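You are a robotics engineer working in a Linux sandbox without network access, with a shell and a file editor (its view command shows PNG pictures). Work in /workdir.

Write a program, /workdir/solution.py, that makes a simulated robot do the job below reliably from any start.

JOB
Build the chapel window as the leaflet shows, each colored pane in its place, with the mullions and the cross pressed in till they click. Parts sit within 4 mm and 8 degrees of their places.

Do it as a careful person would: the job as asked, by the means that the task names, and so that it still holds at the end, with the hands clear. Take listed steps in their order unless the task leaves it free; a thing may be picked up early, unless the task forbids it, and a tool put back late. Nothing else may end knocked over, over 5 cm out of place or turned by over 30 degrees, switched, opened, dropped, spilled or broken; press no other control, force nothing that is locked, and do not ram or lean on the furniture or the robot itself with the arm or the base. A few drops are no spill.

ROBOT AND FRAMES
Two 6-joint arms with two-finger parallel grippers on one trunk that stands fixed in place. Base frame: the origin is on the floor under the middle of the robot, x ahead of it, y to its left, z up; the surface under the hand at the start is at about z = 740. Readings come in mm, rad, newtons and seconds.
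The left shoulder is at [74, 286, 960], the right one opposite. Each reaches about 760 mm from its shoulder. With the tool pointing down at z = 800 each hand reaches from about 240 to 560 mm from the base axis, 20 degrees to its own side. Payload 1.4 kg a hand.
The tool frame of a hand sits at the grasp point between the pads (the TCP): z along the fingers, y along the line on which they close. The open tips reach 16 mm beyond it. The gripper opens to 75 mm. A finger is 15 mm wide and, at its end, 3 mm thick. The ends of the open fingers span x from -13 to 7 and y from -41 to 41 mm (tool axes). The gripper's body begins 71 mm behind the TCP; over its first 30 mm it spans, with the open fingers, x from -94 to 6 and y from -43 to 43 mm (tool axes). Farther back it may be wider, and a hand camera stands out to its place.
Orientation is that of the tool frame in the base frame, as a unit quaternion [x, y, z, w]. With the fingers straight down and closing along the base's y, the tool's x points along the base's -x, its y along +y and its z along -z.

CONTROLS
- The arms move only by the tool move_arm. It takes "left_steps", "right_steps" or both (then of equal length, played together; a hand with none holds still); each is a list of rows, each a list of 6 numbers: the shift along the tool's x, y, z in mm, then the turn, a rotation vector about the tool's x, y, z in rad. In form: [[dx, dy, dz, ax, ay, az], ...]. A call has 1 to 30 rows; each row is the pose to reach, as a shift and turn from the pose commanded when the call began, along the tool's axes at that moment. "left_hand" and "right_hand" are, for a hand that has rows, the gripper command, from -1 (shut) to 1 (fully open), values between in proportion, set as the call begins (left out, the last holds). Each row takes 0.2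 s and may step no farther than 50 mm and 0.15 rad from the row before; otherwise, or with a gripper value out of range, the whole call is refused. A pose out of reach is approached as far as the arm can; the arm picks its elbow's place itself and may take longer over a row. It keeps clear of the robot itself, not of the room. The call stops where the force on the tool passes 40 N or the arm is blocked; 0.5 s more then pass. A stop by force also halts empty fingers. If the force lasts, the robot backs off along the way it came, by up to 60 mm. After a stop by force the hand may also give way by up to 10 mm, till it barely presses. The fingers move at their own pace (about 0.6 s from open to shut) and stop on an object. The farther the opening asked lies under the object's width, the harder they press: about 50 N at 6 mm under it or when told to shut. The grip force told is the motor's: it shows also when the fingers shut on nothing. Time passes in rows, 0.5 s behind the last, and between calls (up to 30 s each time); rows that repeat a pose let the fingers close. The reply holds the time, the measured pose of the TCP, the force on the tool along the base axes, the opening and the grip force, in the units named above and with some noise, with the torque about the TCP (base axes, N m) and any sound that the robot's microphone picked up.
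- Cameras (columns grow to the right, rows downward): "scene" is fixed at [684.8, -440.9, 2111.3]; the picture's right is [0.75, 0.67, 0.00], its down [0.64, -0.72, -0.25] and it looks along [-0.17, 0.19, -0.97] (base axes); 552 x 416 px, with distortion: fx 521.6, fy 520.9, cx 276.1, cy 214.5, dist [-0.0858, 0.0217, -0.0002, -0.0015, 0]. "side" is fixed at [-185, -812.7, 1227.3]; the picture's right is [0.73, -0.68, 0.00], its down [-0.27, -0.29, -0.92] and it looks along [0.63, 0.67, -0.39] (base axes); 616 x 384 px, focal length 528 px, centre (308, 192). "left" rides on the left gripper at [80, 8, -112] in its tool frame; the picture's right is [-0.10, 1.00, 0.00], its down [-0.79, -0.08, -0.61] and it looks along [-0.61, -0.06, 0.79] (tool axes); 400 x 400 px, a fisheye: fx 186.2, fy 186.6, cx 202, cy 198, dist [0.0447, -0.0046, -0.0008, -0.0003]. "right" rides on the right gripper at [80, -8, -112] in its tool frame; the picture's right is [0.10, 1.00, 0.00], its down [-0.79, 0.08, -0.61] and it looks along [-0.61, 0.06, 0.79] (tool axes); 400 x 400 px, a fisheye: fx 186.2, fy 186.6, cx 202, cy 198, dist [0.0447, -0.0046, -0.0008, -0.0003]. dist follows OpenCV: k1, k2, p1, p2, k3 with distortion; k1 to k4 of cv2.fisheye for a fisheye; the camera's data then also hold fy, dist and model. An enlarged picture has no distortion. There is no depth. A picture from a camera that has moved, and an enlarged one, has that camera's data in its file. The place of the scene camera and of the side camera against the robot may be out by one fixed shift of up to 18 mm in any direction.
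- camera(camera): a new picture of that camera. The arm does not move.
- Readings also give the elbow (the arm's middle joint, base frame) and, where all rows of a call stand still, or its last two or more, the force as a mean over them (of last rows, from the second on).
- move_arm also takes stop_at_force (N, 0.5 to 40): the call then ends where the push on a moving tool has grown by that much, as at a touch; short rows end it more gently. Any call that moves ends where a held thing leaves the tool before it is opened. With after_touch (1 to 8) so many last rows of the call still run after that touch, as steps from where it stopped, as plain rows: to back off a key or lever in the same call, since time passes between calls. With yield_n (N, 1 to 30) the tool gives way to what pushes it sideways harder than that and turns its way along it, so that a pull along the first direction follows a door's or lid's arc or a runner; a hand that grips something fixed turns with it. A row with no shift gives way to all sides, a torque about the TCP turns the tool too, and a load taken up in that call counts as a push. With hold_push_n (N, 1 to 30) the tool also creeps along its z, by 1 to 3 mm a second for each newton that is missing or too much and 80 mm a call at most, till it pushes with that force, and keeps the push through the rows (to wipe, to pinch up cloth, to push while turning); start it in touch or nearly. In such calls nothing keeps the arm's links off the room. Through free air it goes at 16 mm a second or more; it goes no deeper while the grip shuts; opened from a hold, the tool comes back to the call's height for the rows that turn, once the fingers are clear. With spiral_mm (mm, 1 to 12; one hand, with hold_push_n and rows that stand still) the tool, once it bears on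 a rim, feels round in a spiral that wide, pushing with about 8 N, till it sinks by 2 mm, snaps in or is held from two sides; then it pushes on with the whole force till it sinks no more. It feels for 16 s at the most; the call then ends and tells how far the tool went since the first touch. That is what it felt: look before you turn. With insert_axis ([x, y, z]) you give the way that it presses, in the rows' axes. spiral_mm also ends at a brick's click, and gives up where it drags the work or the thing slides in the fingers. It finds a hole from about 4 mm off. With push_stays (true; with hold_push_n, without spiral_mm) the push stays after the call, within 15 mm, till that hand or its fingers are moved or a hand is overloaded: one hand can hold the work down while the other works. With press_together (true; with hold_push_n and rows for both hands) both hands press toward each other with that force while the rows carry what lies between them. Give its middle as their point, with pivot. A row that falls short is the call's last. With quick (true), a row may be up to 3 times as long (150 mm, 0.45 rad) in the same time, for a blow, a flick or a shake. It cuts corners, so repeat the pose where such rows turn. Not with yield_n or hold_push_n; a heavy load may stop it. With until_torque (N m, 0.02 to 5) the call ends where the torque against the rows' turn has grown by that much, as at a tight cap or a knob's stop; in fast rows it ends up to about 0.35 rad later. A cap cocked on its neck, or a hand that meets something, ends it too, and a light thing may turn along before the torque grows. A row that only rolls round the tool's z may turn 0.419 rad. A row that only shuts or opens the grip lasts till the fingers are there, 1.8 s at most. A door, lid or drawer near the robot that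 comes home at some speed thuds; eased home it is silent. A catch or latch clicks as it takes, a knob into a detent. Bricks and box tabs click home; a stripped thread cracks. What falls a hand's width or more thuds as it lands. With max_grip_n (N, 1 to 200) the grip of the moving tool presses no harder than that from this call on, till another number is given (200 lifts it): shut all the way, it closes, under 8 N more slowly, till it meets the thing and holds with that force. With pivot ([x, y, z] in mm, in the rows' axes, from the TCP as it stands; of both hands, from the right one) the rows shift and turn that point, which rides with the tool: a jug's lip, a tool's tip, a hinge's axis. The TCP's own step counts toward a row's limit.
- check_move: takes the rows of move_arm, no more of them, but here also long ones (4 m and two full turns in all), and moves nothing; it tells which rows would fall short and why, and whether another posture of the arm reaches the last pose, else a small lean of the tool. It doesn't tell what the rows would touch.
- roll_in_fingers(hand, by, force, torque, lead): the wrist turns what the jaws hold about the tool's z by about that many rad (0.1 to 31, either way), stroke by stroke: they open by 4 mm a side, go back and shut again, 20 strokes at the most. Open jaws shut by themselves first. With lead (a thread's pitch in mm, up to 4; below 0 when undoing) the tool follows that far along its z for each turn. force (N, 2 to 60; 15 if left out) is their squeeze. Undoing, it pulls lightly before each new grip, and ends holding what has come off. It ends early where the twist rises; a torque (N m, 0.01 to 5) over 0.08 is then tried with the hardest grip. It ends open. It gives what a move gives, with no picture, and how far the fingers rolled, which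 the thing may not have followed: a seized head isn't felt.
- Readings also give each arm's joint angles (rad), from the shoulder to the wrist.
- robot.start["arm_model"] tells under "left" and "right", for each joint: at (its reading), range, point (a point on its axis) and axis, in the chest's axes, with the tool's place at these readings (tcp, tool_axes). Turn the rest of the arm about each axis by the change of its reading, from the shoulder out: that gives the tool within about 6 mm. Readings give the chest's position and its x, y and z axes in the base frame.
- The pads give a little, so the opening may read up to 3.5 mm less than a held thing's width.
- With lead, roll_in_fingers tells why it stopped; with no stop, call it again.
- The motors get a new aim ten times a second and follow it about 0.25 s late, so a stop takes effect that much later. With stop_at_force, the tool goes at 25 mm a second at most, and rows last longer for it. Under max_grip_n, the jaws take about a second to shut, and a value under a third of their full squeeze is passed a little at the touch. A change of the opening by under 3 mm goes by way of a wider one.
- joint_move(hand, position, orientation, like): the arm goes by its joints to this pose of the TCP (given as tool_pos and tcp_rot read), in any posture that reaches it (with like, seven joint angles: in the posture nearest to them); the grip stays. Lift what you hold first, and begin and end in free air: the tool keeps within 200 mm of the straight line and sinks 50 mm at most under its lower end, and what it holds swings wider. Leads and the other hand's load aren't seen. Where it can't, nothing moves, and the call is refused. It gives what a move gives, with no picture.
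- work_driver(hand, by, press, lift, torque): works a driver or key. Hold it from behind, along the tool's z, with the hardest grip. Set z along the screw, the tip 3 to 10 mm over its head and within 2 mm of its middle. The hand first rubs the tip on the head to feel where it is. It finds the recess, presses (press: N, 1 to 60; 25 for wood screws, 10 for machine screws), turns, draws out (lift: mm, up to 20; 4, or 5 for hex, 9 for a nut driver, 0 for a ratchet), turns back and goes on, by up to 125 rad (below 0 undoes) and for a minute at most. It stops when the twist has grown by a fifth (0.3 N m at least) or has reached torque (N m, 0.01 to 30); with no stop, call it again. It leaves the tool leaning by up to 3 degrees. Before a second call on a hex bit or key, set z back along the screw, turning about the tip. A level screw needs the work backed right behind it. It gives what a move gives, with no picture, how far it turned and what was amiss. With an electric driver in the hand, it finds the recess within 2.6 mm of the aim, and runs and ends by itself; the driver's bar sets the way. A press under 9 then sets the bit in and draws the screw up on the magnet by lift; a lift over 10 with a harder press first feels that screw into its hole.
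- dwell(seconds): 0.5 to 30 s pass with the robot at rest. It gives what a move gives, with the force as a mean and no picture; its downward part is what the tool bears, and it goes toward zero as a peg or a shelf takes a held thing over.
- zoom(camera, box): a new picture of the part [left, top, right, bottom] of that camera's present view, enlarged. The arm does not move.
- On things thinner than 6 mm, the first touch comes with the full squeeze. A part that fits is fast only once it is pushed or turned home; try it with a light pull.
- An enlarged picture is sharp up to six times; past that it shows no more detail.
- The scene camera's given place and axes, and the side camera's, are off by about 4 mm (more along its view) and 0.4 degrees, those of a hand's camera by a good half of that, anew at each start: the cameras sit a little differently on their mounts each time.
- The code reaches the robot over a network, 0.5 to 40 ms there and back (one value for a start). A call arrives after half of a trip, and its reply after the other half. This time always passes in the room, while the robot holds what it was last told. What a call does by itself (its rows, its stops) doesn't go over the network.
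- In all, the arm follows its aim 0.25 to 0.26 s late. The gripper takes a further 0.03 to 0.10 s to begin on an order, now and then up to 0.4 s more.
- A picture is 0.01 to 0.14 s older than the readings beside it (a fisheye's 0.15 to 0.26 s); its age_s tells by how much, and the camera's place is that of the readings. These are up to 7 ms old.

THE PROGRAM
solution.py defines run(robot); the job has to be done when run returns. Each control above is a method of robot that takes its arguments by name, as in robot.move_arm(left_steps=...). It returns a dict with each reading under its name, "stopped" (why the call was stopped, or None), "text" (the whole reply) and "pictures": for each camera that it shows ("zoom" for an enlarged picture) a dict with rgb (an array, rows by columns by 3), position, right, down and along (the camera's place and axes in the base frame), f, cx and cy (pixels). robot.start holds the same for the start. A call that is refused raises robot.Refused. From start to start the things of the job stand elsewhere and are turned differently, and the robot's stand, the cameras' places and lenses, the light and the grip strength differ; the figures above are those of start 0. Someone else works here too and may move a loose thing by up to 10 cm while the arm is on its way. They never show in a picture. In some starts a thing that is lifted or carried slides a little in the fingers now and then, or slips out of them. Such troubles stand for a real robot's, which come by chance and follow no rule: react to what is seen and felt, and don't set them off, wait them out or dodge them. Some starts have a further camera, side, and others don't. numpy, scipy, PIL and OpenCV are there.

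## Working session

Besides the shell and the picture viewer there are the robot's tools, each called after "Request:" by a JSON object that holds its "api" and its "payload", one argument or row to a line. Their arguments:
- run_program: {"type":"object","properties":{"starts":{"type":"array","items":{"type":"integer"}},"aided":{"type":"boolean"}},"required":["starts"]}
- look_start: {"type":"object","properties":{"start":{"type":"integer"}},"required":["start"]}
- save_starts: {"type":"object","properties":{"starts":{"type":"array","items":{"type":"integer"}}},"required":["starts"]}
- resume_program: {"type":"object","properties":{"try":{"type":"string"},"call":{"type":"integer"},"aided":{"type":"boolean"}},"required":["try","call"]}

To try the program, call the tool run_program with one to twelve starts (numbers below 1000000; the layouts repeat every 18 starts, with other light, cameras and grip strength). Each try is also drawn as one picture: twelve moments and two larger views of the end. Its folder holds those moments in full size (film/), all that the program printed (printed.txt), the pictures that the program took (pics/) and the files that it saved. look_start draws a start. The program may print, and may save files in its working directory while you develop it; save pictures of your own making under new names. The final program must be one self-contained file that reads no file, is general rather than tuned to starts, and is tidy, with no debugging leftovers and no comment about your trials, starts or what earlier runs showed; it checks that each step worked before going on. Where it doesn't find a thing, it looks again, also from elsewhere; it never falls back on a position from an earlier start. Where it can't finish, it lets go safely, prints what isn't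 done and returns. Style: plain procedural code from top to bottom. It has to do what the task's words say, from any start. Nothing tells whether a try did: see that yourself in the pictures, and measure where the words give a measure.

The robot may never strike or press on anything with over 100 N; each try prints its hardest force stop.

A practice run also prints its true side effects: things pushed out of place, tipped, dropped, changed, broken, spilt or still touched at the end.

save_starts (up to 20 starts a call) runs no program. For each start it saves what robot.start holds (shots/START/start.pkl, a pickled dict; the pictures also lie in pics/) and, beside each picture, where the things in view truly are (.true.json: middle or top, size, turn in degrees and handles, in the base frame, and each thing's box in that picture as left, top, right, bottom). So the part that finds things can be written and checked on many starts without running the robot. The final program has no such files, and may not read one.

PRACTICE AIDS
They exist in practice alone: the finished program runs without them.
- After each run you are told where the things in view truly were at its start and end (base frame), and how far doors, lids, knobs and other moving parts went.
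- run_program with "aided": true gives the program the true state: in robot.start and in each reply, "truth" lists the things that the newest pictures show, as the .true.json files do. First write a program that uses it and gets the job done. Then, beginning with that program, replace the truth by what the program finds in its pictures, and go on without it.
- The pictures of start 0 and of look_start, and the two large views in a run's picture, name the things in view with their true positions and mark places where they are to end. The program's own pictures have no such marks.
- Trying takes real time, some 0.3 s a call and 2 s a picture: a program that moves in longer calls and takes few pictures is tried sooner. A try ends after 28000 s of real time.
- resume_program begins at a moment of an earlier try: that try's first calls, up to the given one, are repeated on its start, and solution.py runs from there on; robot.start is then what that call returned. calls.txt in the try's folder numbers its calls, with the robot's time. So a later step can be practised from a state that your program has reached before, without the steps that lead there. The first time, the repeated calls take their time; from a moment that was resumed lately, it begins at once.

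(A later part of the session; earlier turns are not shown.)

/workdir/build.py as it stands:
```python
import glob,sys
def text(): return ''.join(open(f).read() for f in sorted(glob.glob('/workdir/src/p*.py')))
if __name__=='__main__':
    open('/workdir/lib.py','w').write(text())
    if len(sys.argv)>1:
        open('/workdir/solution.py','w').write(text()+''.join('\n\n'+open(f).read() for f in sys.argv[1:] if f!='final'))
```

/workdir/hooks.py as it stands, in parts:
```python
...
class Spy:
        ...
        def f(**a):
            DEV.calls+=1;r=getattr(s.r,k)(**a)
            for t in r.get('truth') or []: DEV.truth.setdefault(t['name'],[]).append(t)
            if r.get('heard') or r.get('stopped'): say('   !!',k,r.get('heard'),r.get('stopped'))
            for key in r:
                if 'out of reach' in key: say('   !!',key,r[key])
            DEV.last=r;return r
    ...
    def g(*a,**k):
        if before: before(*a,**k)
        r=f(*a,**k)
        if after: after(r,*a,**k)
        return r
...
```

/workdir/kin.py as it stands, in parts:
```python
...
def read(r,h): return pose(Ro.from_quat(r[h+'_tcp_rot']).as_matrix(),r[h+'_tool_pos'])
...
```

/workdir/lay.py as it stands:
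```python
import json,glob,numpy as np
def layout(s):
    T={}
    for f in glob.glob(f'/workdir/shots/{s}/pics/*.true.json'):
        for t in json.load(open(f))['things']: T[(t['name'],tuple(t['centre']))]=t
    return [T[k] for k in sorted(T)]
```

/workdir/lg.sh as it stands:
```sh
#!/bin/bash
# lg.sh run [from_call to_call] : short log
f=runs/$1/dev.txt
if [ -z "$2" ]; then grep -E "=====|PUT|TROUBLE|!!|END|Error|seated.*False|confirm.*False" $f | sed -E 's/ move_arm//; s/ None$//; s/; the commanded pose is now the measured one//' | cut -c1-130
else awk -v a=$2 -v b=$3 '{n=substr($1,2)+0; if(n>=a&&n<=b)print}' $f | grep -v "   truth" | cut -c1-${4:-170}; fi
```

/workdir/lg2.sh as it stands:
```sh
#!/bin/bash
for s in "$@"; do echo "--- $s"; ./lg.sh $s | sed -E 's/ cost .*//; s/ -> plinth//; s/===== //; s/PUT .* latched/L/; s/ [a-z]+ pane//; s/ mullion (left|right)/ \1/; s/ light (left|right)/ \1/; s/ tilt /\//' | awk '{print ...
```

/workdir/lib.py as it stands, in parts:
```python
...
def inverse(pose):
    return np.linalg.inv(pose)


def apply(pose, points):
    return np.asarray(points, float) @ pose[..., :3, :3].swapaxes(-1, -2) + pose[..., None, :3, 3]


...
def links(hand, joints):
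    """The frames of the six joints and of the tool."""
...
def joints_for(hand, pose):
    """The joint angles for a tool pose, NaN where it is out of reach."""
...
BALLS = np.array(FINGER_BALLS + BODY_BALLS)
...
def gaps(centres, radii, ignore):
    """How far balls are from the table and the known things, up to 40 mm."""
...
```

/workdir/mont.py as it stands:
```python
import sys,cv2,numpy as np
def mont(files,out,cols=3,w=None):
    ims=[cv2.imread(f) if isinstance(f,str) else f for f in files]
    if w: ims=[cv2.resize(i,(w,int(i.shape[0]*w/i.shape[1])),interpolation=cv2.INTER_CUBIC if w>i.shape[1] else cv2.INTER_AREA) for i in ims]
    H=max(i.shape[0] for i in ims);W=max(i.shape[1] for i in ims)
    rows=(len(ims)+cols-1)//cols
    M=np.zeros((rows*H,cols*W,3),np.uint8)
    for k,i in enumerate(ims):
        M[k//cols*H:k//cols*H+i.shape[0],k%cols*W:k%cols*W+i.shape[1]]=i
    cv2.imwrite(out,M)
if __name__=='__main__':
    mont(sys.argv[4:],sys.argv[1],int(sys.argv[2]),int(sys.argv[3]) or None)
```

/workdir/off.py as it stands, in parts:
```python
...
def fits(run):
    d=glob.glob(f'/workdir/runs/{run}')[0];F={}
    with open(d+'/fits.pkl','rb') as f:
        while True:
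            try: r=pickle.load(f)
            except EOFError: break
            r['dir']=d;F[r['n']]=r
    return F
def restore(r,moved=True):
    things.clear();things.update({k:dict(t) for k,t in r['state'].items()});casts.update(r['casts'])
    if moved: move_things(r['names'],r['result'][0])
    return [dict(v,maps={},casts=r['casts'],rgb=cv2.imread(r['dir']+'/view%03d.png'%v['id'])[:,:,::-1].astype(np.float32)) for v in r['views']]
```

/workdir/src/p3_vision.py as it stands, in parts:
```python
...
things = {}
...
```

```bash
cd /workdir && cat vf.py vz.py vc.py; python3 vf.py 029_start28 67 69 71 75
```

```text
# vf.py run n[:view] ... -> v/a.png
exec(open('off.py').read())
F=fits(sys.argv[1]);ims=[]
for a in sys.argv[2:]:
    plain=a.endswith('p');a=a.rstrip('p')
    n,k=(a+':0').split(':')[:2];r=F[int(n)];v=restore(r)[int(k)]
    im=overlay(v,r['names'],2) if not plain else v['rgb'][:,:,::-1].astype(np.uint8)
    im=cv2.resize(im,(int(im.shape[1]*620/im.shape[0]),620),interpolation=cv2.INTER_AREA if not plain else cv2.INTER_CUBIC)
    cv2.putText(im,a,(5,20),0,.7,(0,255,255),2);ims.append(im)
mont(ims,'v/a.png',min(3,len(ims)) if len(ims)!=4 else 2)
# vz.py run n:view[:x0,y0,x1,y1][p] ... crop + overlay of plinth group and fit names
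exec(open('off.py').read())
F=fits(sys.argv[1]);ims=[]
for a in sys.argv[2:]:
    plain=a.endswith('p');parts=a.rstrip('p').split(':');r=F[int(parts[0])];v=restore(r)[int(parts[1])]
    k=4 if v['fisheye'] else 2
    im=overlay(v,r['names'],k) if not plain else cv2.resize(v['rgb'][:,:,::-1].astype(np.uint8),None,fx=k,fy=k,interpolation=cv2.INTER_CUBIC)
    if len(parts)>2:
        b=[int(float(x)*im.shape[0]) for x in parts[2].split(',')];im=im[b[1]:b[3],b[0]:b[2]]
    im=cv2.resize(im,(int(im.shape[1]*620/im.shape[0]),620),interpolation=cv2.INTER_CUBIC)
    cv2.putText(im,a,(5,20),0,.6,(0,255,255),2);ims.append(im)
mont(ims,'v/a.png',min(3,len(ims)) if len(ims)!=4 else 2)
# vc.py run:n:view:name:x,y,z:halfmm ... crop round a point of a thing, with thin model lines
exec(open('off.py').read())
ims=[];C={}
for a in sys.argv[1:]:
    run,n,k,pt,half=a.split(':');F=C.setdefault(run,fits(run));r=F[int(n)];v=restore(r)[int(k)];name=r['names'][0]
    P=apply(things[name]['pose'],[eval(pt)]);u=project(v,P)[0];s=v['focal'][0]/length(P[0]-v['pose'][:3,3]);h=float(half)*s;K=310/h
    M=np.array([[K,0,310-K*u[0]],[0,K,310-K*u[1]]]);im=cv2.warpAffine(v['rgb'][:,:,::-1].astype(np.uint8),M,(620,620),flags=cv2.INTER_CUBIC)
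    im=(255*(im/255.)**0.6).astype(np.uint8)
    e=visible_edges(v,r['names'],2000)
    for p in project(v,e['at']): cv2.circle(im,tuple((M@np.r_[p,1]).round().astype(int).tolist()),2,(0,255,255),-1)
    cv2.putText(im,a,(5,20),0,.6,(0,255,255),2);ims.append(im)
mont(ims,'v/a.png',3)
```

View /workdir/v/a.png

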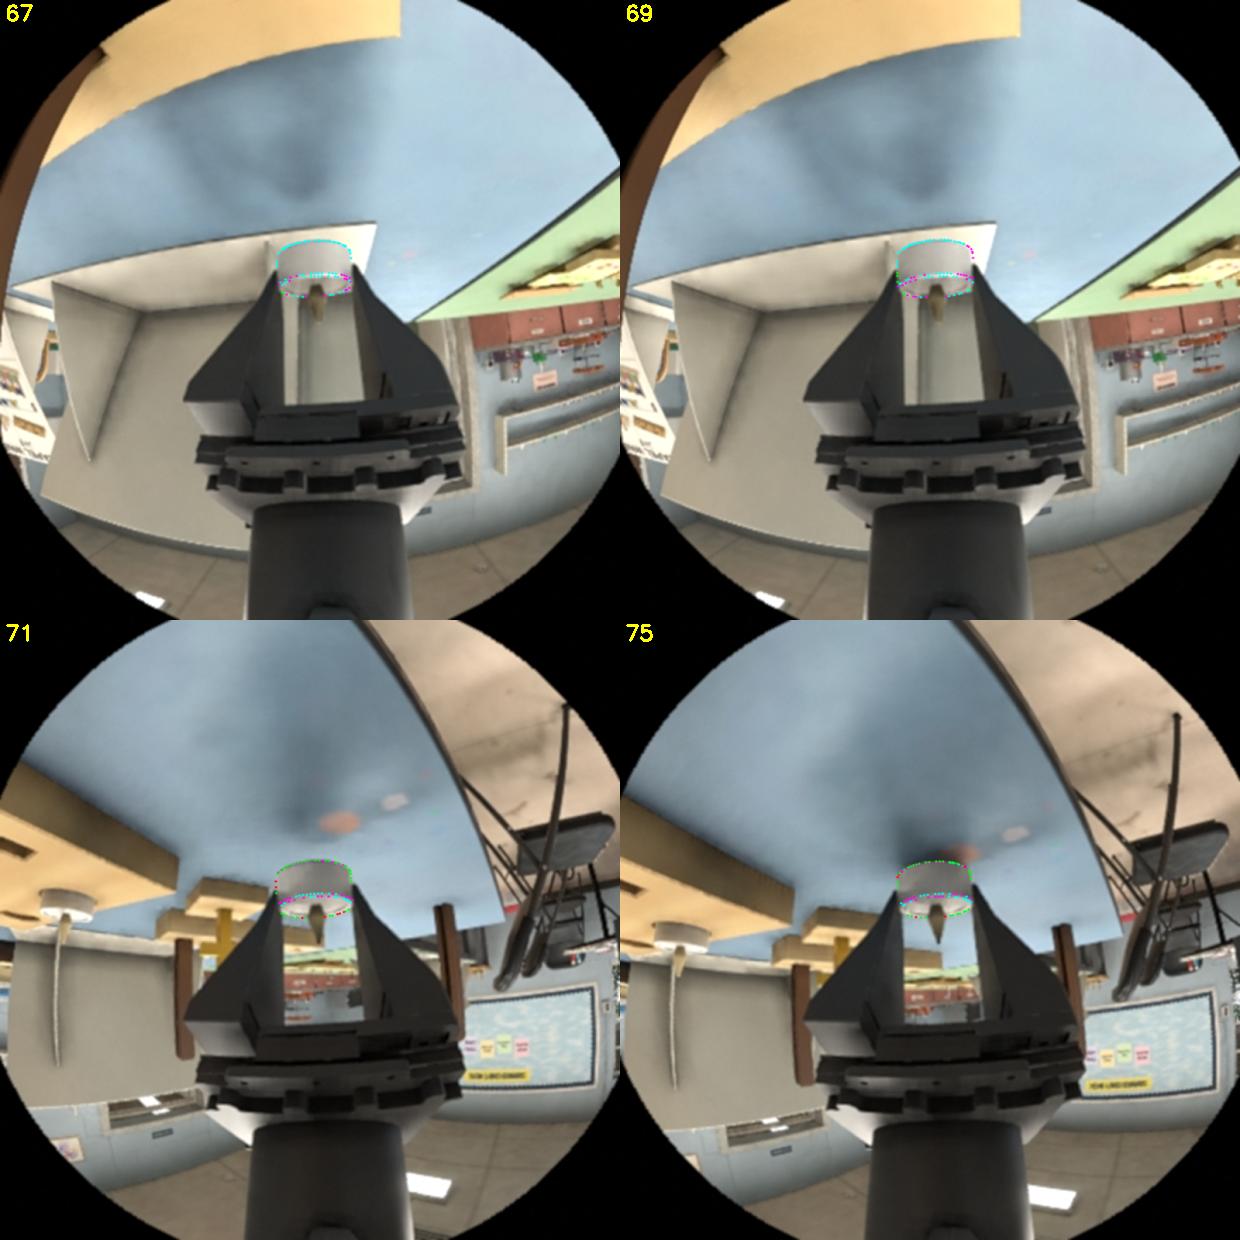

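```bash
cd /workdir && ./lg2.sh 029_start19 029_start21 | cut -c1-260
```

```text
--- 029_start19
[33] light 1 left 38/24 ; [69] L 0
[69] light 2 left 38/24 ; [101] L 0
[101] mullion 2 left 16/40 ; [135] !! snap ; [139] L 1
[139] mullion 3 left 16/40 ; [172] !! snap ; [176] L 2
[176] mullion 4 left 16/40 ; [208] !! snap ; [212] L 3
[212] mullion 1 left 16/48 ; [237] !! snap ; [241] L 4
[241] pane 2 right 5/32 ; [319] 2 False ; [319] TROUBLE pane 2 does not sit in its place | 2 [(None, 25.2), (None, 13.8)]
[367] TROUBLE pane 2 was not found | 2 [(None, 25.2), (None, 13.8)]
[419] TROUBLE pane 2 was not found | 2 [(None, 25.2), (None, 13.8)]
[466] TROUBLE pane 2 was not found | 2 [(None, 25.2), (None, 13.8)]
[518] TROUBLE pane 2 was not found | 2 [(None, 25.2), (None, 13.8)]
[570] TROUBLE pane 2 was not found | 2 [(None, 25.2), (None, 13.8)]
[617] TROUBLE pane 2 was not found | 2 [(None, 25.2), (None, 13.8)]
[666] END latched 4 filled 6 t 1770.1
--- 029_start21
[33] light 1 left 38/24 ; [78] L 0
[78] light 2 left 38/24 ; [109] L 0
[109] mullion 1 left 16/32 ; [137] !! snap ; [141] L 1
[141] mullion 2 left 16/40 ; [163] !! snap ; [167] L 2
[167] mullion 3 left 16/40 ; [191] !! snap ; [195] L 3
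[195] mullion 4 left 16/48 ; [224] !! snap ; [228] L 4
[229] pane 2 -> [313. -92.] right 56/24 ; [262] L 4
[262] pane 2 left 56/24 ; [302] L 4
[302] pane 9 left 56/48 ; [336] L 4
[336] pane 4 right 56/56 ; [363] !! thud ; [366] L 4
[366] pane 6 left 56/56 ; [401] L 4
[402] pane 3 -> [424.  10.] right 56/24 ; [421] !! pop ; [436] L 3
[446] mullion 2 left 18/32 ; [473] mullion 1 left 18/24 ; [499] mullion 3 left 18/32 ; [522] mullion 1 left 18/24 ; [546] mullion 4 right 18/56 ; [562] !! snap ; [563] !! pop ; [564] !! snap ; [568] pane 3 left 56/24 ; [617] L 4
[617] pane 7 right 56/56 ; [652] L 4
[653] pane 1 -> [328. -55.] right 56/24 ; [677] L 4
[677] pane 1 left 56/24 ; [704] L 4
[705] pane 5 -> [379. -42.] right 56/24 ; [737] L 4
[737] pane 5 left 56/24 ; [744] TROUBLE 5 is not where it was | missing pane 5 [(None, 69.6), (None, 65.3)]
[778] pane 5 right 56/108 ; [816] L 4
[816] pane 8 right 56/56 ; [847] L 4
[847] gable gable left 28/32 ; [893] L 4
[893] cross cross -> gable left 38/32 ; [954] TROUBLE cross does not go in | missing None [('cross', 36.5), (None, 65.3)]
[1017] TROUBLE cross does not go in | missing None [('cross', 36.5), (None, 65.3)]
[1075] TROUBLE cross does not go in | missing None [('cross', 36.5), (None, 65.3)]
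[1096] L 4
[1096] cross cross -> gable left 38/32 ; [1151] TROUBLE cross does not go in | missing None [('cross', 37.0), (None, 65.3)]
[1223] !! pop, pop, pop, pop ; [1224] TROUBLE cross does not go in | missing None [('cross', 37.0), (None, 65.3)]
[1275] !! snap ; [1293] L 1
[1293] TROUBLE a catch is open | missing None [(None, 0.2), (None, 65.3)]
[1297] TROUBLE a catch is open | missing None [(None, 0.2), (None, 65.3)]
[1301] TROUBLE a catch is open | missing None [(None, 0.2), (None, 65.3)]
[1305] TROUBLE a catch is open | missing None [(None, 0.2), (None, 65.3)]
[1309] TROUBLE a catch is open | missing None [(None, 0.2), (None, 65.3)]
[1313] TROUBLE a catch is open | missing None [(None, 0.2), (None, 65.3)]
[1317] TROUBLE a catch is open | missing None [(None, 0.2), (None, 65.3)]
[1324] END latched 1 filled 17 t 2510.4
```

```bash
cd /workdir && ./lg.sh 029_start19 241 319 150 | grep -v settle | head -60; echo; ./lg.sh 029_start21 402 446 170
```

```text
[241 679s]   fit#116 mullion 1 2 found 0.94 move [-0.1  0.2 -0. ] [0.2 0.3 0.1]
[241 679s]   fit#117 mullion 1 2 found 0.93 move [-0.3  0.4 -0.1] [0.3 0.4 0.1]
[241 679s] seated mullion 1 True
[241 679s] PUT mullion 1 latched 4
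[241 679s] ===== pane 2 green pane -> plinth right 5 tilt 32 cost 0.47
[246 703s]   fit#118 pane rack 1 found 0.88 move [-0.1  2.4  4.6] [0.2 0.4 0. ]
[246 703s]   fit#119 pane 2 1 found 0.96 move [-0.5  0.7  0. ] [0.5 1.2 0.3]
[250 711s]   fit#120 pane rack 1 found 0.88 move [-0.8 -0.5  0.2] [ 0.1  0.2 -0.1]
[253 718s] closed 3.9 [0.07 0.   0.41]
[255 725s]   fit#121 pane 2 1 found 0.69 move [-0.7 -0.2  0.2] [-0.2  0.3  0.1]
[255 725s]   fit#122 pane 2 1 found 0.66 move [-0.6 -1.2  0.8] [-0.5  0.2  0.2]
[255 725s]   fit#123 pane 2 1 found 0.77 move [-1.   3.5  8.2] [13.7  0.1  0.1]
[258 736s]   fit#124 pane 2 2 found 0.76 move [-0.3  0.  -0.1] [0.5 0.8 0.8]
[258 736s]   fit#125 pane 2 2 found 0.89 move [-4.3 -5.7 -7.4] [-1.3  1.6  2.6]
[258 736s]   fit#126 pane 2 2 found 0.92 move [-3.5 -4.  -9. ] [-7.4  5.2  2.9]
[258 737s]   fit#127 plinth 2 found 0.86 move [-10.    2.    1.8] [ 0.3 -0.1  0.7]
[258 737s]    look [ 4.4 -8.3 -1.4] [-5. -5. 11.] tilt 3.3 F[1.3 0.3 0.3]
[267 762s]   fit#128 pane 2 2 found 0.91 move [-0.3 -0.1  0.3] [-0.2  0.   0.4]
[267 762s]   fit#129 pane 2 2 found 0.86 move [-0.6 -1.2  2.1] [-1.8  1.1 -0.2]
[267 762s]   fit#130 pane 2 2 found 0.91 move [0.7 0.3 1. ] [-9.6  6.3 -0.7]
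[267 763s]   fit#131 plinth 2 found 0.87 move [-0.   0.3  0.2] [ 0.1 -0.   0. ]
[267 763s]    look [-0.  -0.  -0.1] [ 0.3 -0.2  4.6] tilt 0.8 F[ 0.1  0.2 -1.1]
[270 771s]   fit#132 pane 2 2 found 0.92 move [-0.1 -0.1  0.2] [-0.1 -0.   0.1]
[270 771s]   fit#133 pane 2 2 found 0.89 move [ 1.3  1.9 -1.9] [-6.1  4.1 -0.1]
[270 771s]   fit#134 pane 2 2 found 0.95 move [ 0.9  1.2 -0.2] [-9.6  6.7  0. ]
[270 772s]   fit#135 plinth 2 found 0.86 move [ 0.7 -1.1 -0.2] [-0.  -0.  -0.1]
[270 772s]    look [0.6 1.  0.2] [1.8 0.6 6.2] tilt 0.4 F[6.  2.5 1.9]
[277 789s]   fit#136 pane 2 2 found 0.85 move [-0.1 -0.1  0.1] [-0.1  0.   0. ]
[277 789s]   fit#137 pane 2 2 found 0.91 move [-0.1 -0.2  1.1] [-4.3  3.2 -0. ]
[277 789s]   fit#138 pane 2 2 found 0.92 move [ 1.1  1.5 -0.8] [-9.9  7.1 -0.1]
[277 790s]   fit#139 plinth 2 found 0.85 move [ 0.5 -0.4 -0.2] [-0. -0. -0.]
[277 790s]    look [0.  0.4 0.1] [-2.5  0.8  6.7] tilt 5.7 F[-0.4  0.3 -0.3]
[285 810s]   fit#140 pane 2 2 found 0.95 move [ 0.  0. -0.] [-0.1  0.1 -0. ]
[285 810s]   fit#141 pane 2 2 found 0.95 move [ 0.7  0.9 -0.7] [-5.3  4.  -0. ]
[285 810s]   fit#142 pane 2 2 found 0.72 move [ -8.5 -13.3  16.7] [ 0.9 -0.4  0.4]
[285 811s]   fit#143 plinth 2 found 0.87 move [0.5 0.5 0.1] [ 0. -0. -0.]
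[285 811s]    look [-0.6  0.1 -0.1] [-0.3  0.1  5.5] tilt 0.4 F[ 0.3  0.8 -0.5]
[297 841s]   fit#144 pane 2 2 found 0.95 move [ 0.   0.1 -0.1] [-0.  -0.1 -0.1]
[297 841s]   fit#145 pane 2 2 found 0.94 move [ 0.9  1.4 -1.1] [-5.2  3.4 -0.1]
[297 841s]   fit#146 pane 2 2 found 0.90 move [ 0.3  0.4 -0.1] [-9.8  6.8 -0. ]
[297 842s]   fit#147 plinth 2 found 0.89 move [-0.3  0.6  0.4] [0.1 0.  0. ]
[297 842s]    look [-0.2 -0.5 -0.3] [ 1.5 -1.6  7.2] tilt 0.6 F[ 1.5 -0.3  0.1]
[297 842s] over [ 1.5 -1.6  7.2] tilt 0.6 F[ 1.5 -0.3  0.1]
[298 846s] dip 0.0 [ 1.2 -1.8  5.3] tilt 0.5 F[-1.4 -1.4 -1.1]
[298 846s] over [ 1.2 -1.8  5.3] tilt 0.5 F[-1.4 -1.4 -1.1]
[299 849s] dip 0.0 [ 0.8 -1.7  2.5] tilt 0.6 F[-0.5 -0.2  0.1]
[299 849s] let go [ 0.8 -1.7  2.5] tilt 0.6 F[-0.5 -0.2  0.1]
[302 856s]   fit#148 plinth 1 found 0.77 move [ 0.2 -1.1 -0.4] [-0.   0.  -0.1]
[303 857s]   fit#149 pane 2 2 found 0.00 move [0. 0. 0.] [0. 0. 0.]
[303 857s]   fit#150 pane 2 2 found 0.00 move [0. 0. 0.] [0. 0. 0.]
[308 878s]   fit#151 plinth 1 found 0.87 move [-1.4 -0.7  1.3] [-0.2  0.1 -0.1]
[309 880s]   fit#152 pane 2 2 found 0.00 move [-0.1  0.1 -0.5] [ 0.  -0.1 -0.1]
[309 880s]   fit#153 pane 2 2 found 0.00 move [-0.1  0.1 -1.6] [ 0.1 -0.2 -0. ]
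[314 901s]   fit#154 plinth 1 found 0.86 move [ 0.1  0.8 -0.3] [-0.  -0.1  0.1]
[315 903s]   fit#155 pane 2 2 found 0.00 move [0. 0. 0.] [0. 0. 0.]
[315 903s]   fit#156 pane 2 2 found 0.00 move [0. 0. 0.] [0. 0. 0.]
[318 911s]   fit#157 plinth 1 found 0.83 move [0.2 1.4 0.7] [-0.  -0.  -0.1]
[319 913s]   fit#158 pane 2 2 found 0.00 move [0.  0.2 0.5] [0. 0. 0.]
[319 914s]   fit#159 pane 2 2 found 0.00 move [-0.   0.   1.5] [-1.6  1.4  0.3]
[319 914s] seated pane 2 False

[402 1172s]   fit#171 plinth 1 found 0.78 move [-1.  -4.2  9.8] [-0.  -0.  -0.6]
[402 1179s] ===== pane 3 yellow pane -> [424.  10.] right 56 tilt 24 cost 1.58
[407 1199s]   fit#172 pane rack 1 found 0.91 move [-1.8 -1.3 -3.5] [-0.1  0.6  0.1]
[407 1200s]   fit#173 pane 3 1 found 0.92 move [ 0.1 -0.1  0. ] [-0.1  0.3 -0.1]
[408 1202s]     settle (2.0, 0.03) (-0.6 -1.1 -0.7|0.5)
[410 1206s]   fit#174 pane rack 1 found 0.92 move [1.6 0.5 1.6] [ 0.1 -0.1  0. ]
[412 1209s]     settle (0.8, 0.015) (-1.3 -0.4 0.0|0.3) (-0.5 -0.3 0.2|0.2)
[413 1211s] closed 55.6 [ 0.39  0.   -0.44]
[415 1219s]   fit#175 pane 3 1 found 0.95 move [-0.2  0.1  0.9] [-0.  -0.2 -0. ]
[415 1219s]   fit#176 pane 3 1 found 0.95 move [-0.6  0.   1.1] [ 0.1 -0.5 -0. ]
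[415 1219s]   fit#177 pane 3 1 found 0.95 move [-0.7  0.   1.1] [ 0.1 -0.6 -0. ]
[418 1231s]   fit#178 pane 3 2 found 0.97 move [-1.3 -0.3  0.8] [ 0.5 -1.3  0.1]
[418 1232s]   fit#179 plinth 2 found 0.89 move [-2.   1.5  0.7] [-0.  -0.1  0.3]
[418 1232s]    look [ 1.   1.3 -0.6] [-2.3 -0.4 24.1] tilt 1.0 F[ 0.4  1.1 -1.5]
[421 1242s]    !! move_arm pop None
[423 1250s]     settle (0.7, 0.012) (-2.5 -1.9 -0.9|0.3) (1.4 0.8 0.1|0.5) (1.2 0.5 0.1|0.4) (-0.3 -0.2 -0.3|0.2)
[425 1253s]   fit#180 pane 3 2 found 0.99 move [-0.4 -0.1  0.1] [ 0.3 -1.  -0.1]
[425 1253s]   fit#181 plinth 2 found 0.87 move [-0.2 -0.1  0.1] [ 0.  -0.1 -0.1]
[425 1253s]    look [-0.   0.4  0.1] [ 1.6 -3.6  6. ] tilt 1.1 F[-1.4 -2.1  0. ]
[433 1284s]     settle (0.7, 0.012) (-1.0 -0.9 -0.8|0.6) (1.9 1.4 1.6|0.8) (-5.6 -3.6 -4.1|1.4) (-1.5 -1.9 -3.0|0.9) (-0.1 -0.7 -2.8|0.4) (-1.8 -2.4 -2.3|0.8) (-0.1 -1.2 
[433 1284s] over [ 1.9 -2.8  5.2] tilt 0.2 F[-0.6 -1.2 -0.9]
[434 1288s] dip 0.8 [ 1.1 -1.   1.4] tilt 0.7 F[-0.8 -0.8  0.3]
[434 1288s] let go [ 1.1 -1.   1.4] tilt 0.7 F[-0.8 -0.8  0.3]
[436 1294s] PUT None latched 3
[441 1314s]   fit#182 plinth 1 found 0.88 move [-1.1  0.3 -0.7] [ 0.1  0.1 -0.1]
[442 1316s]   fit#183 mullion 1 2 found 0.91 move [0.  0.1 0.4] [-0.1  0.1 -0. ]
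[442 1316s]   fit#184 mullion 1 2 found 0.90 move [-0.   0.1  0.2] [-0.1  0.3 -0.1]
[443 1318s]   fit#185 mullion 2 2 found 0.98 move [0.  0.1 0.7] [-0.1  0.  -0. ]
[444 1320s]   fit#186 mullion 3 2 found 0.96 move [0.1 0.1 0.4] [-0.   0.1 -0.3]
[445 1321s]   fit#187 mullion 4 2 found 0.92 move [ 0.  -0.   0.3] [0.  0.1 0.4]
[445 1322s]   fit#188 mullion 4 2 found 0.93 move [ 0.  -0.   0.2] [0.1 0.2 0.5]
[446 1323s] loosest mullion 2 [('1', array([0.3, 0.3, 0.4])), ('2', array([0. , 0.3, 0.7])), ('3', array([0.2, 0.2, 0.4])), ('4', array([ 0.3, -0.1,  0.3]))] oved mullion
[446 1323s] ===== mullion 2 mullion -> plinth left 18 tilt 32 cost 0.48
```

```bash
cd /workdir && sed -n '415,424p' runs/029_start21/calls.txt | cut -c1-200; cat > t38.py <<'E'
exec(open('off.py').read())
F=fits('029_start21')
for n in (179,181):
    V=restore(F[n]);T=things['right palm']['pose']
    print(n,'tool',T[:3,3],'z',T[:3,2],'x',T[:3,0])
    c=apply(T,BALLS[:,:3]+BALLS[:,4:]*[0,28,0]);g=gaps(c,BALLS[:,3],['left','right'])
    k=np.argsort(g)[:4];print(BALLS[k],g[k])
    for m in range(1,5):
        t=apply(things['mullion %d'%m]['pose'],[(0,0,149)]);print(m,t,apply(inverse(T),t))
    q=joints_for('right',T);fr=links('right',q);print(q,[f[:3,3] for f in fr])
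E
python3 t38.py; python3 vf.py 029_start21 179 181; ls runs/029_start21/film | head -20
```

```text
415 854.8 s camera
416 860.4 s move_arm
417 860.4 s camera
418 860.4 s zoom
419 863.7 s move_arm
420 865.7 s move_arm
421 867.6 s move_arm
422 869.5 s move_arm
423 871.7 s move_arm
424 871.7 s camera
179 tool [418.417   7.214 799.935] z [ 0.386  0.102 -0.917] x [-0.885 -0.24  -0.399]
[[-72.   0. -94.  32.   0.]
 [-72.  28. -94.  32.   0.]
 [-44.   0. -94.  32.   0.]
 [-52.  13. -52.  18.   1.]] [ 4.984 11.478 27.082 27.418]
1 [[488.403 246.859 897.612]] [[-158.535  212.79   -38.155]]
2 [[488.278 182.859 897.637]] [[-143.049  151.042  -44.734]]
3 [[488.153 118.859 897.662]] [[-127.563   89.293  -51.312]]
4 [[488.027  54.86  897.687]] [[-112.077   27.544  -57.891]]
[0.735 0.741 1.548 0.484 1.755 0.435] [array([  60., -300.,  960.]), array([  74.842, -286.594,  960.   ]), array([ 207.031, -167.197, 1154.85 ]), array([ 373.302,  -17.017, 1038.983]), array([393.12 ,   0.882, 969.969]), array([393.12 ,   0.882, 969.969]), array([418.417,   7.214, 799.935])]
181 tool [421.808  11.012 780.99 ] z [ 0.371  0.095 -0.924] x [-0.891 -0.242 -0.383]
[[-72.   0. -94.  32.   0.]
 [-72.  28. -94.  32.   0.]
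 [-72. -28. -94.  32.   0.]
 [-44.   0. -94.  32.   0.]] [-3.002  4.292 21.093 21.691]
1 [[490.726 245.321 897.084]] [[-162.704  207.683  -59.354]]
2 [[490.198 181.323 897.061]] [[-146.714  146.03   -65.617]]
3 [[489.669 117.325 897.038]] [[-130.723   84.378  -71.879]]
4 [[489.141  53.327 897.016]] [[-114.733   22.725  -78.142]]
[0.734 0.806 1.51  0.474 1.75  0.437] [array([  60., -300.,  960.]), array([  74.855, -286.609,  960.   ]), array([ 216.309, -159.09 , 1142.827]), array([ 380.322,  -11.234, 1020.911]), array([399.282,   5.858, 951.453]), array([399.282,   5.858, 951.453]), array([421.808,  11.012, 780.99 ])]
00_0s.png
01_123s.png
02_485s.png
03_912s.png
04_1509s.png
05_1941s.png
06_2138s.png
07_2269s.png
08_2500s.png
09_2500s.png
10_2500s.png
11_2510s.png
```

View /workdir/v/a.png

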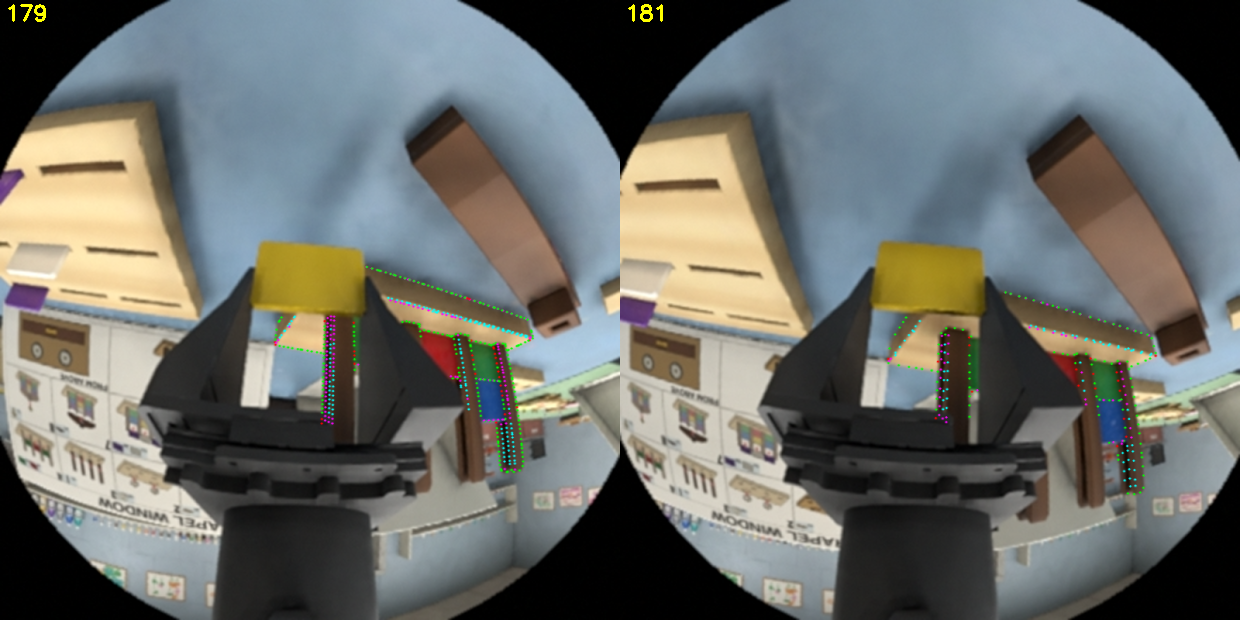

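```bash
cd /workdir && ./lg.sh 029_start26 392 408 190 | grep -v "fit#"; echo; ./lg.sh 029_start28 528 546 190 | grep -v "fit#"; echo; ./lg.sh 029_start28 876 890 190| grep -v "fit#"; echo;  ./lg.sh 029_start28 958 986 190| grep -v "fit#"; echo; ./lg.sh 029_start28 708 721 190| grep -v "fit#"
```

```text
[394 1178s]    look [-3.6  0.3  1.5] [-3.8  3.2 26.4] tilt 0.2 F[-1.4  0.3 -1.2]
[397 1187s]     settle (0.7, 0.012) (0.0 1.0 -2.6|0.7) (-0.5 -0.1 0.7|0.5)
[399 1190s]    look [ 1.6 -0.7  0.1] [ 1.  -1.   6.8] tilt 0.6 F[ 1.  -0.2  0.3]
[401 1197s]     settle (0.7, 0.012) (0.2 0.8 -1.5|0.2) (-0.2 -0.4 -0.2|0.2)
[403 1202s]    look [-0.4  0.1  0. ] [-1.1 -0.5  5.8] tilt 0.3 F[ 0.8 -0.9  0.2]
[403 1202s]     settle (0.7, 0.012) 
[403 1202s] over [-1.1 -0.5  5.8] tilt 0.3 F[ 0.8 -0.9  0.2]
[404 1206s] dip 0.0 [-0.9  0.3 -0. ] tilt 0.5 F[ 1.7 -1.5 -0.2]
[404 1206s] let go [-0.9  0.3 -0. ] tilt 0.5 F[ 1.7 -1.5 -0.2]
[405 1208s]    !! move_arm pop None
[408 1216s] seated pane 6 True
[408 1216s] PUT pane 6 latched 3

[529 1589s]    look [0.5 0.6 0.4] [1.3 0.7 6.8] tilt 0.5 F[2.9 2.3 0.6]
[539 1618s]     settle (0.7, 0.012) (-1.4 -1.0 -1.5|0.3) (-1.2 -1.0 -1.8|0.3) (2.2 0.8 3.4|0.6) (-1.5 -0.9 -1.7|0.4) (0.8 0.9 2.4|0.3) (-1.8 0.0 -2.2|0.3) (1.0 1.1 2.3|0.4) (-0.9 -0.6 -1.3|0
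[541 1622s]    look [ 0.4 -0.1 -0.1] [0.7 0.8 6.3] tilt 0.3 F[-2.3 -1.4 -1.5]
[541 1622s]     settle (0.7, 0.012) 
[541 1622s] over [0.7 0.8 6.3] tilt 0.3 F[-2.3 -1.4 -1.5]
[542 1626s]    !! move_arm pop None
[542 1626s] dip 0.0 [ 0.1  0.1 -4.2] tilt 1.0 F[-0.4 -0.1 -0.5]
[542 1626s] let go [ 0.1  0.1 -4.2] tilt 1.0 F[-0.4 -0.1 -0.5]
[546 1635s] seated pane 4 True
[546 1635s] PUT pane 4 latched 3

[881 2587s]     settle (0.7, 0.012) (0.1 0.6 3.9|0.3) (-0.2 1.5 3.2|0.2) (-0.7 0.6 -1.6|0.4) (-0.6 0.5 -1.4|0.6) (-1.1 1.5 -0.1|0.3) (-1.0 -1.0 -1.6|0.6) (-0.1 0.3 -0.2|0.3)
[883 2591s]    look [-0.5  0.1 -1. ] [-0.4  0.8  4.7] tilt 0.3 F[3.7 1.4 0.1]
[883 2591s]     settle (0.7, 0.012) 
[883 2591s] over [-0.4  0.8  4.7] tilt 0.3 F[3.7 1.4 0.1]
[884 2595s] dip 0.0 [-0.6  0.7  3.7] tilt 0.3 F[1.8 0.3 0.1]
[884 2595s] over [-0.6  0.7  3.7] tilt 0.3 F[1.8 0.3 0.1]
[885 2599s] dip 0.0 [-0.5  0.6  3.4] tilt 0.3 F[-1.3 -1.4 -0.9]
[885 2599s] over [-0.5  0.6  3.4] tilt 0.3 F[-1.3 -1.4 -0.9]
[886 2602s] dip 0.3 [-1.   0.9  0.7] tilt 0.5 F[-5.7 -3.7 -2.1]
[886 2602s] let go [-1.   0.9  0.7] tilt 0.5 F[-5.7 -3.7 -2.1]
[887 2604s]    !! move_arm pop, pop None
[890 2610s] seated pane 8 True
[890 2610s] PUT pane 8 latched 2

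[959 2814s]    look [0.1 0.3 1.3] [-1.4 37.6 25.1] tilt 0.7 F[-1.6  0.3 -2.5]
[961 2824s]     settle (0.7, 0.012) (0.2 -0.4 0.8|0.4)
[963 2828s]    look [ 0.1 -0.8 -0.5] [ 1.1 -1.   6.5] tilt 0.4 F[-1.1 -0.2 -2.4]
[964 2833s]     settle (0.7, 0.012) (0.4 0.2 0.7|0.4)
[966 2837s]    look [ 0.4 -0.9 -0.2] [ 1.4 -0.6  6.5] tilt 0.4 F[ 1.2  0.1 -0.8]
[966 2837s]     settle (0.7, 0.012) 
[966 2837s] over [ 1.4 -0.6  6.5] tilt 0.4 F[ 1.2  0.1 -0.8]
[967 2842s] dip 0.0 [ 1.3 -1.1  4.9] tilt 0.6 F[-1.8  0.4 -0.5]
[967 2842s] over [ 1.3 -1.1  4.9] tilt 0.6 F[-1.8  0.4 -0.5]
[968 2845s] dip 0.0 [ 1.1 -0.7  3.6] tilt 0.8 F[-1.1  1.6 -3.7]
[968 2845s] let go [ 1.1 -0.7  3.6] tilt 0.8 F[-1.1  1.6 -3.7]
[969 2846s]    !! move_arm pop None
[972 2853s] seated gable True
[972 2853s] PUT gable latched 3
[973 2858s] ===== gable gable -> [355. -58.] right 28 tilt 56 cost 2.73
[980 2884s]     settle (2.0, 0.03) (-0.5 1.2 2.3|0.5) (0.3 -0.9 -0.6|0.4)
[983 2890s]     settle (0.8, 0.015) (0.6 0.0 1.0|0.4)
[984 2893s]    !! move_arm pop None
[984 2893s] closed 27.3 [-1.07  0.   -0.23]

[709 2098s]     settle (0.7, 0.012) (-1.3 0.9 2.2|0.2) (-0.6 0.8 -2.7|0.4) (-0.8 -0.8 -4.6|0.7) (-0.6 -0.1 -0.1|0.4)
[711 2102s]    look [ 1.6 -0.1 -0.2] [1.4 0.3 5.6] tilt 0.5 F[ 0.8  1.2 -0.3]
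[713 2108s]     settle (0.7, 0.012) (1.0 -0.6 -0.3|0.6) (-0.3 0.2 -0.1|0.2)
[715 2112s]    look [0.1 0.3 0.2] [0.1 1.1 6. ] tilt 0.2 F[ 1.9  1.3 -0.2]
[715 2112s]     settle (0.7, 0.012) 
[715 2112s] over [0.1 1.1 6. ] tilt 0.2 F[ 1.9  1.3 -0.2]
[716 2116s] dip 0.0 [-1.  -0.9  0.1] tilt 0.7 F[-6.8 -6.4 -3. ]
[716 2116s] let go [-1.  -0.9  0.1] tilt 0.7 F[-6.8 -6.4 -3. ]
[717 2117s] TROUBLE the right arm does not reach | missing None [(None, 14.1), (None, 65.3)]
[721 2123s] ===== pane 7 blue pane -> plinth right 56 tilt 56 cost 0.85
```

```bash
cd /workdir && python3 vf.py 029_start19 149:0p 152:0p 155:0p 158:0p 152:1p 158:1p; grep "truth" runs/029_start19/dev.txt | head -1 | cut -c1-900
```

```text
[323 921s]    truth indow plinth [486, -16, 752] z740-764 y54 t0 | ss tea light [490, 42, 776] z758-794 y-35 t0 | ss tea light [431, -38, 776] z758-794 y179 t0 | green pane [427, -399, 766] z746-786 y-96 t0 | red pane [373, -242, 766] z746-786 y-96 t0 | green pane [471, -87, 914] z892-937 y-131 t5 | blue pane [358, -392, 766] z746-786 y-96 t0 | yellow pane [513, -257, 766] z746-786 y-96 t0 | blue pane [443, -250, 766] z746-786 y-96 t0 | purple pane [497, -406, 766] z746-786 y-96 t0 | white pane [435, -324, 766] z746-786 y-96 t0 | purple pane [365, -317, 766] z746-786 y-96 t0 | window gable [309, -8, 775] z740-810 y83 t0 | oved mullion [528, -7, 823] z748-897 y-126 t0 | oved mullion [490, -58, 823] z748-897 y-126 t0 | oved mullion [452, -110, 823] z748-897 y-126 t0
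```

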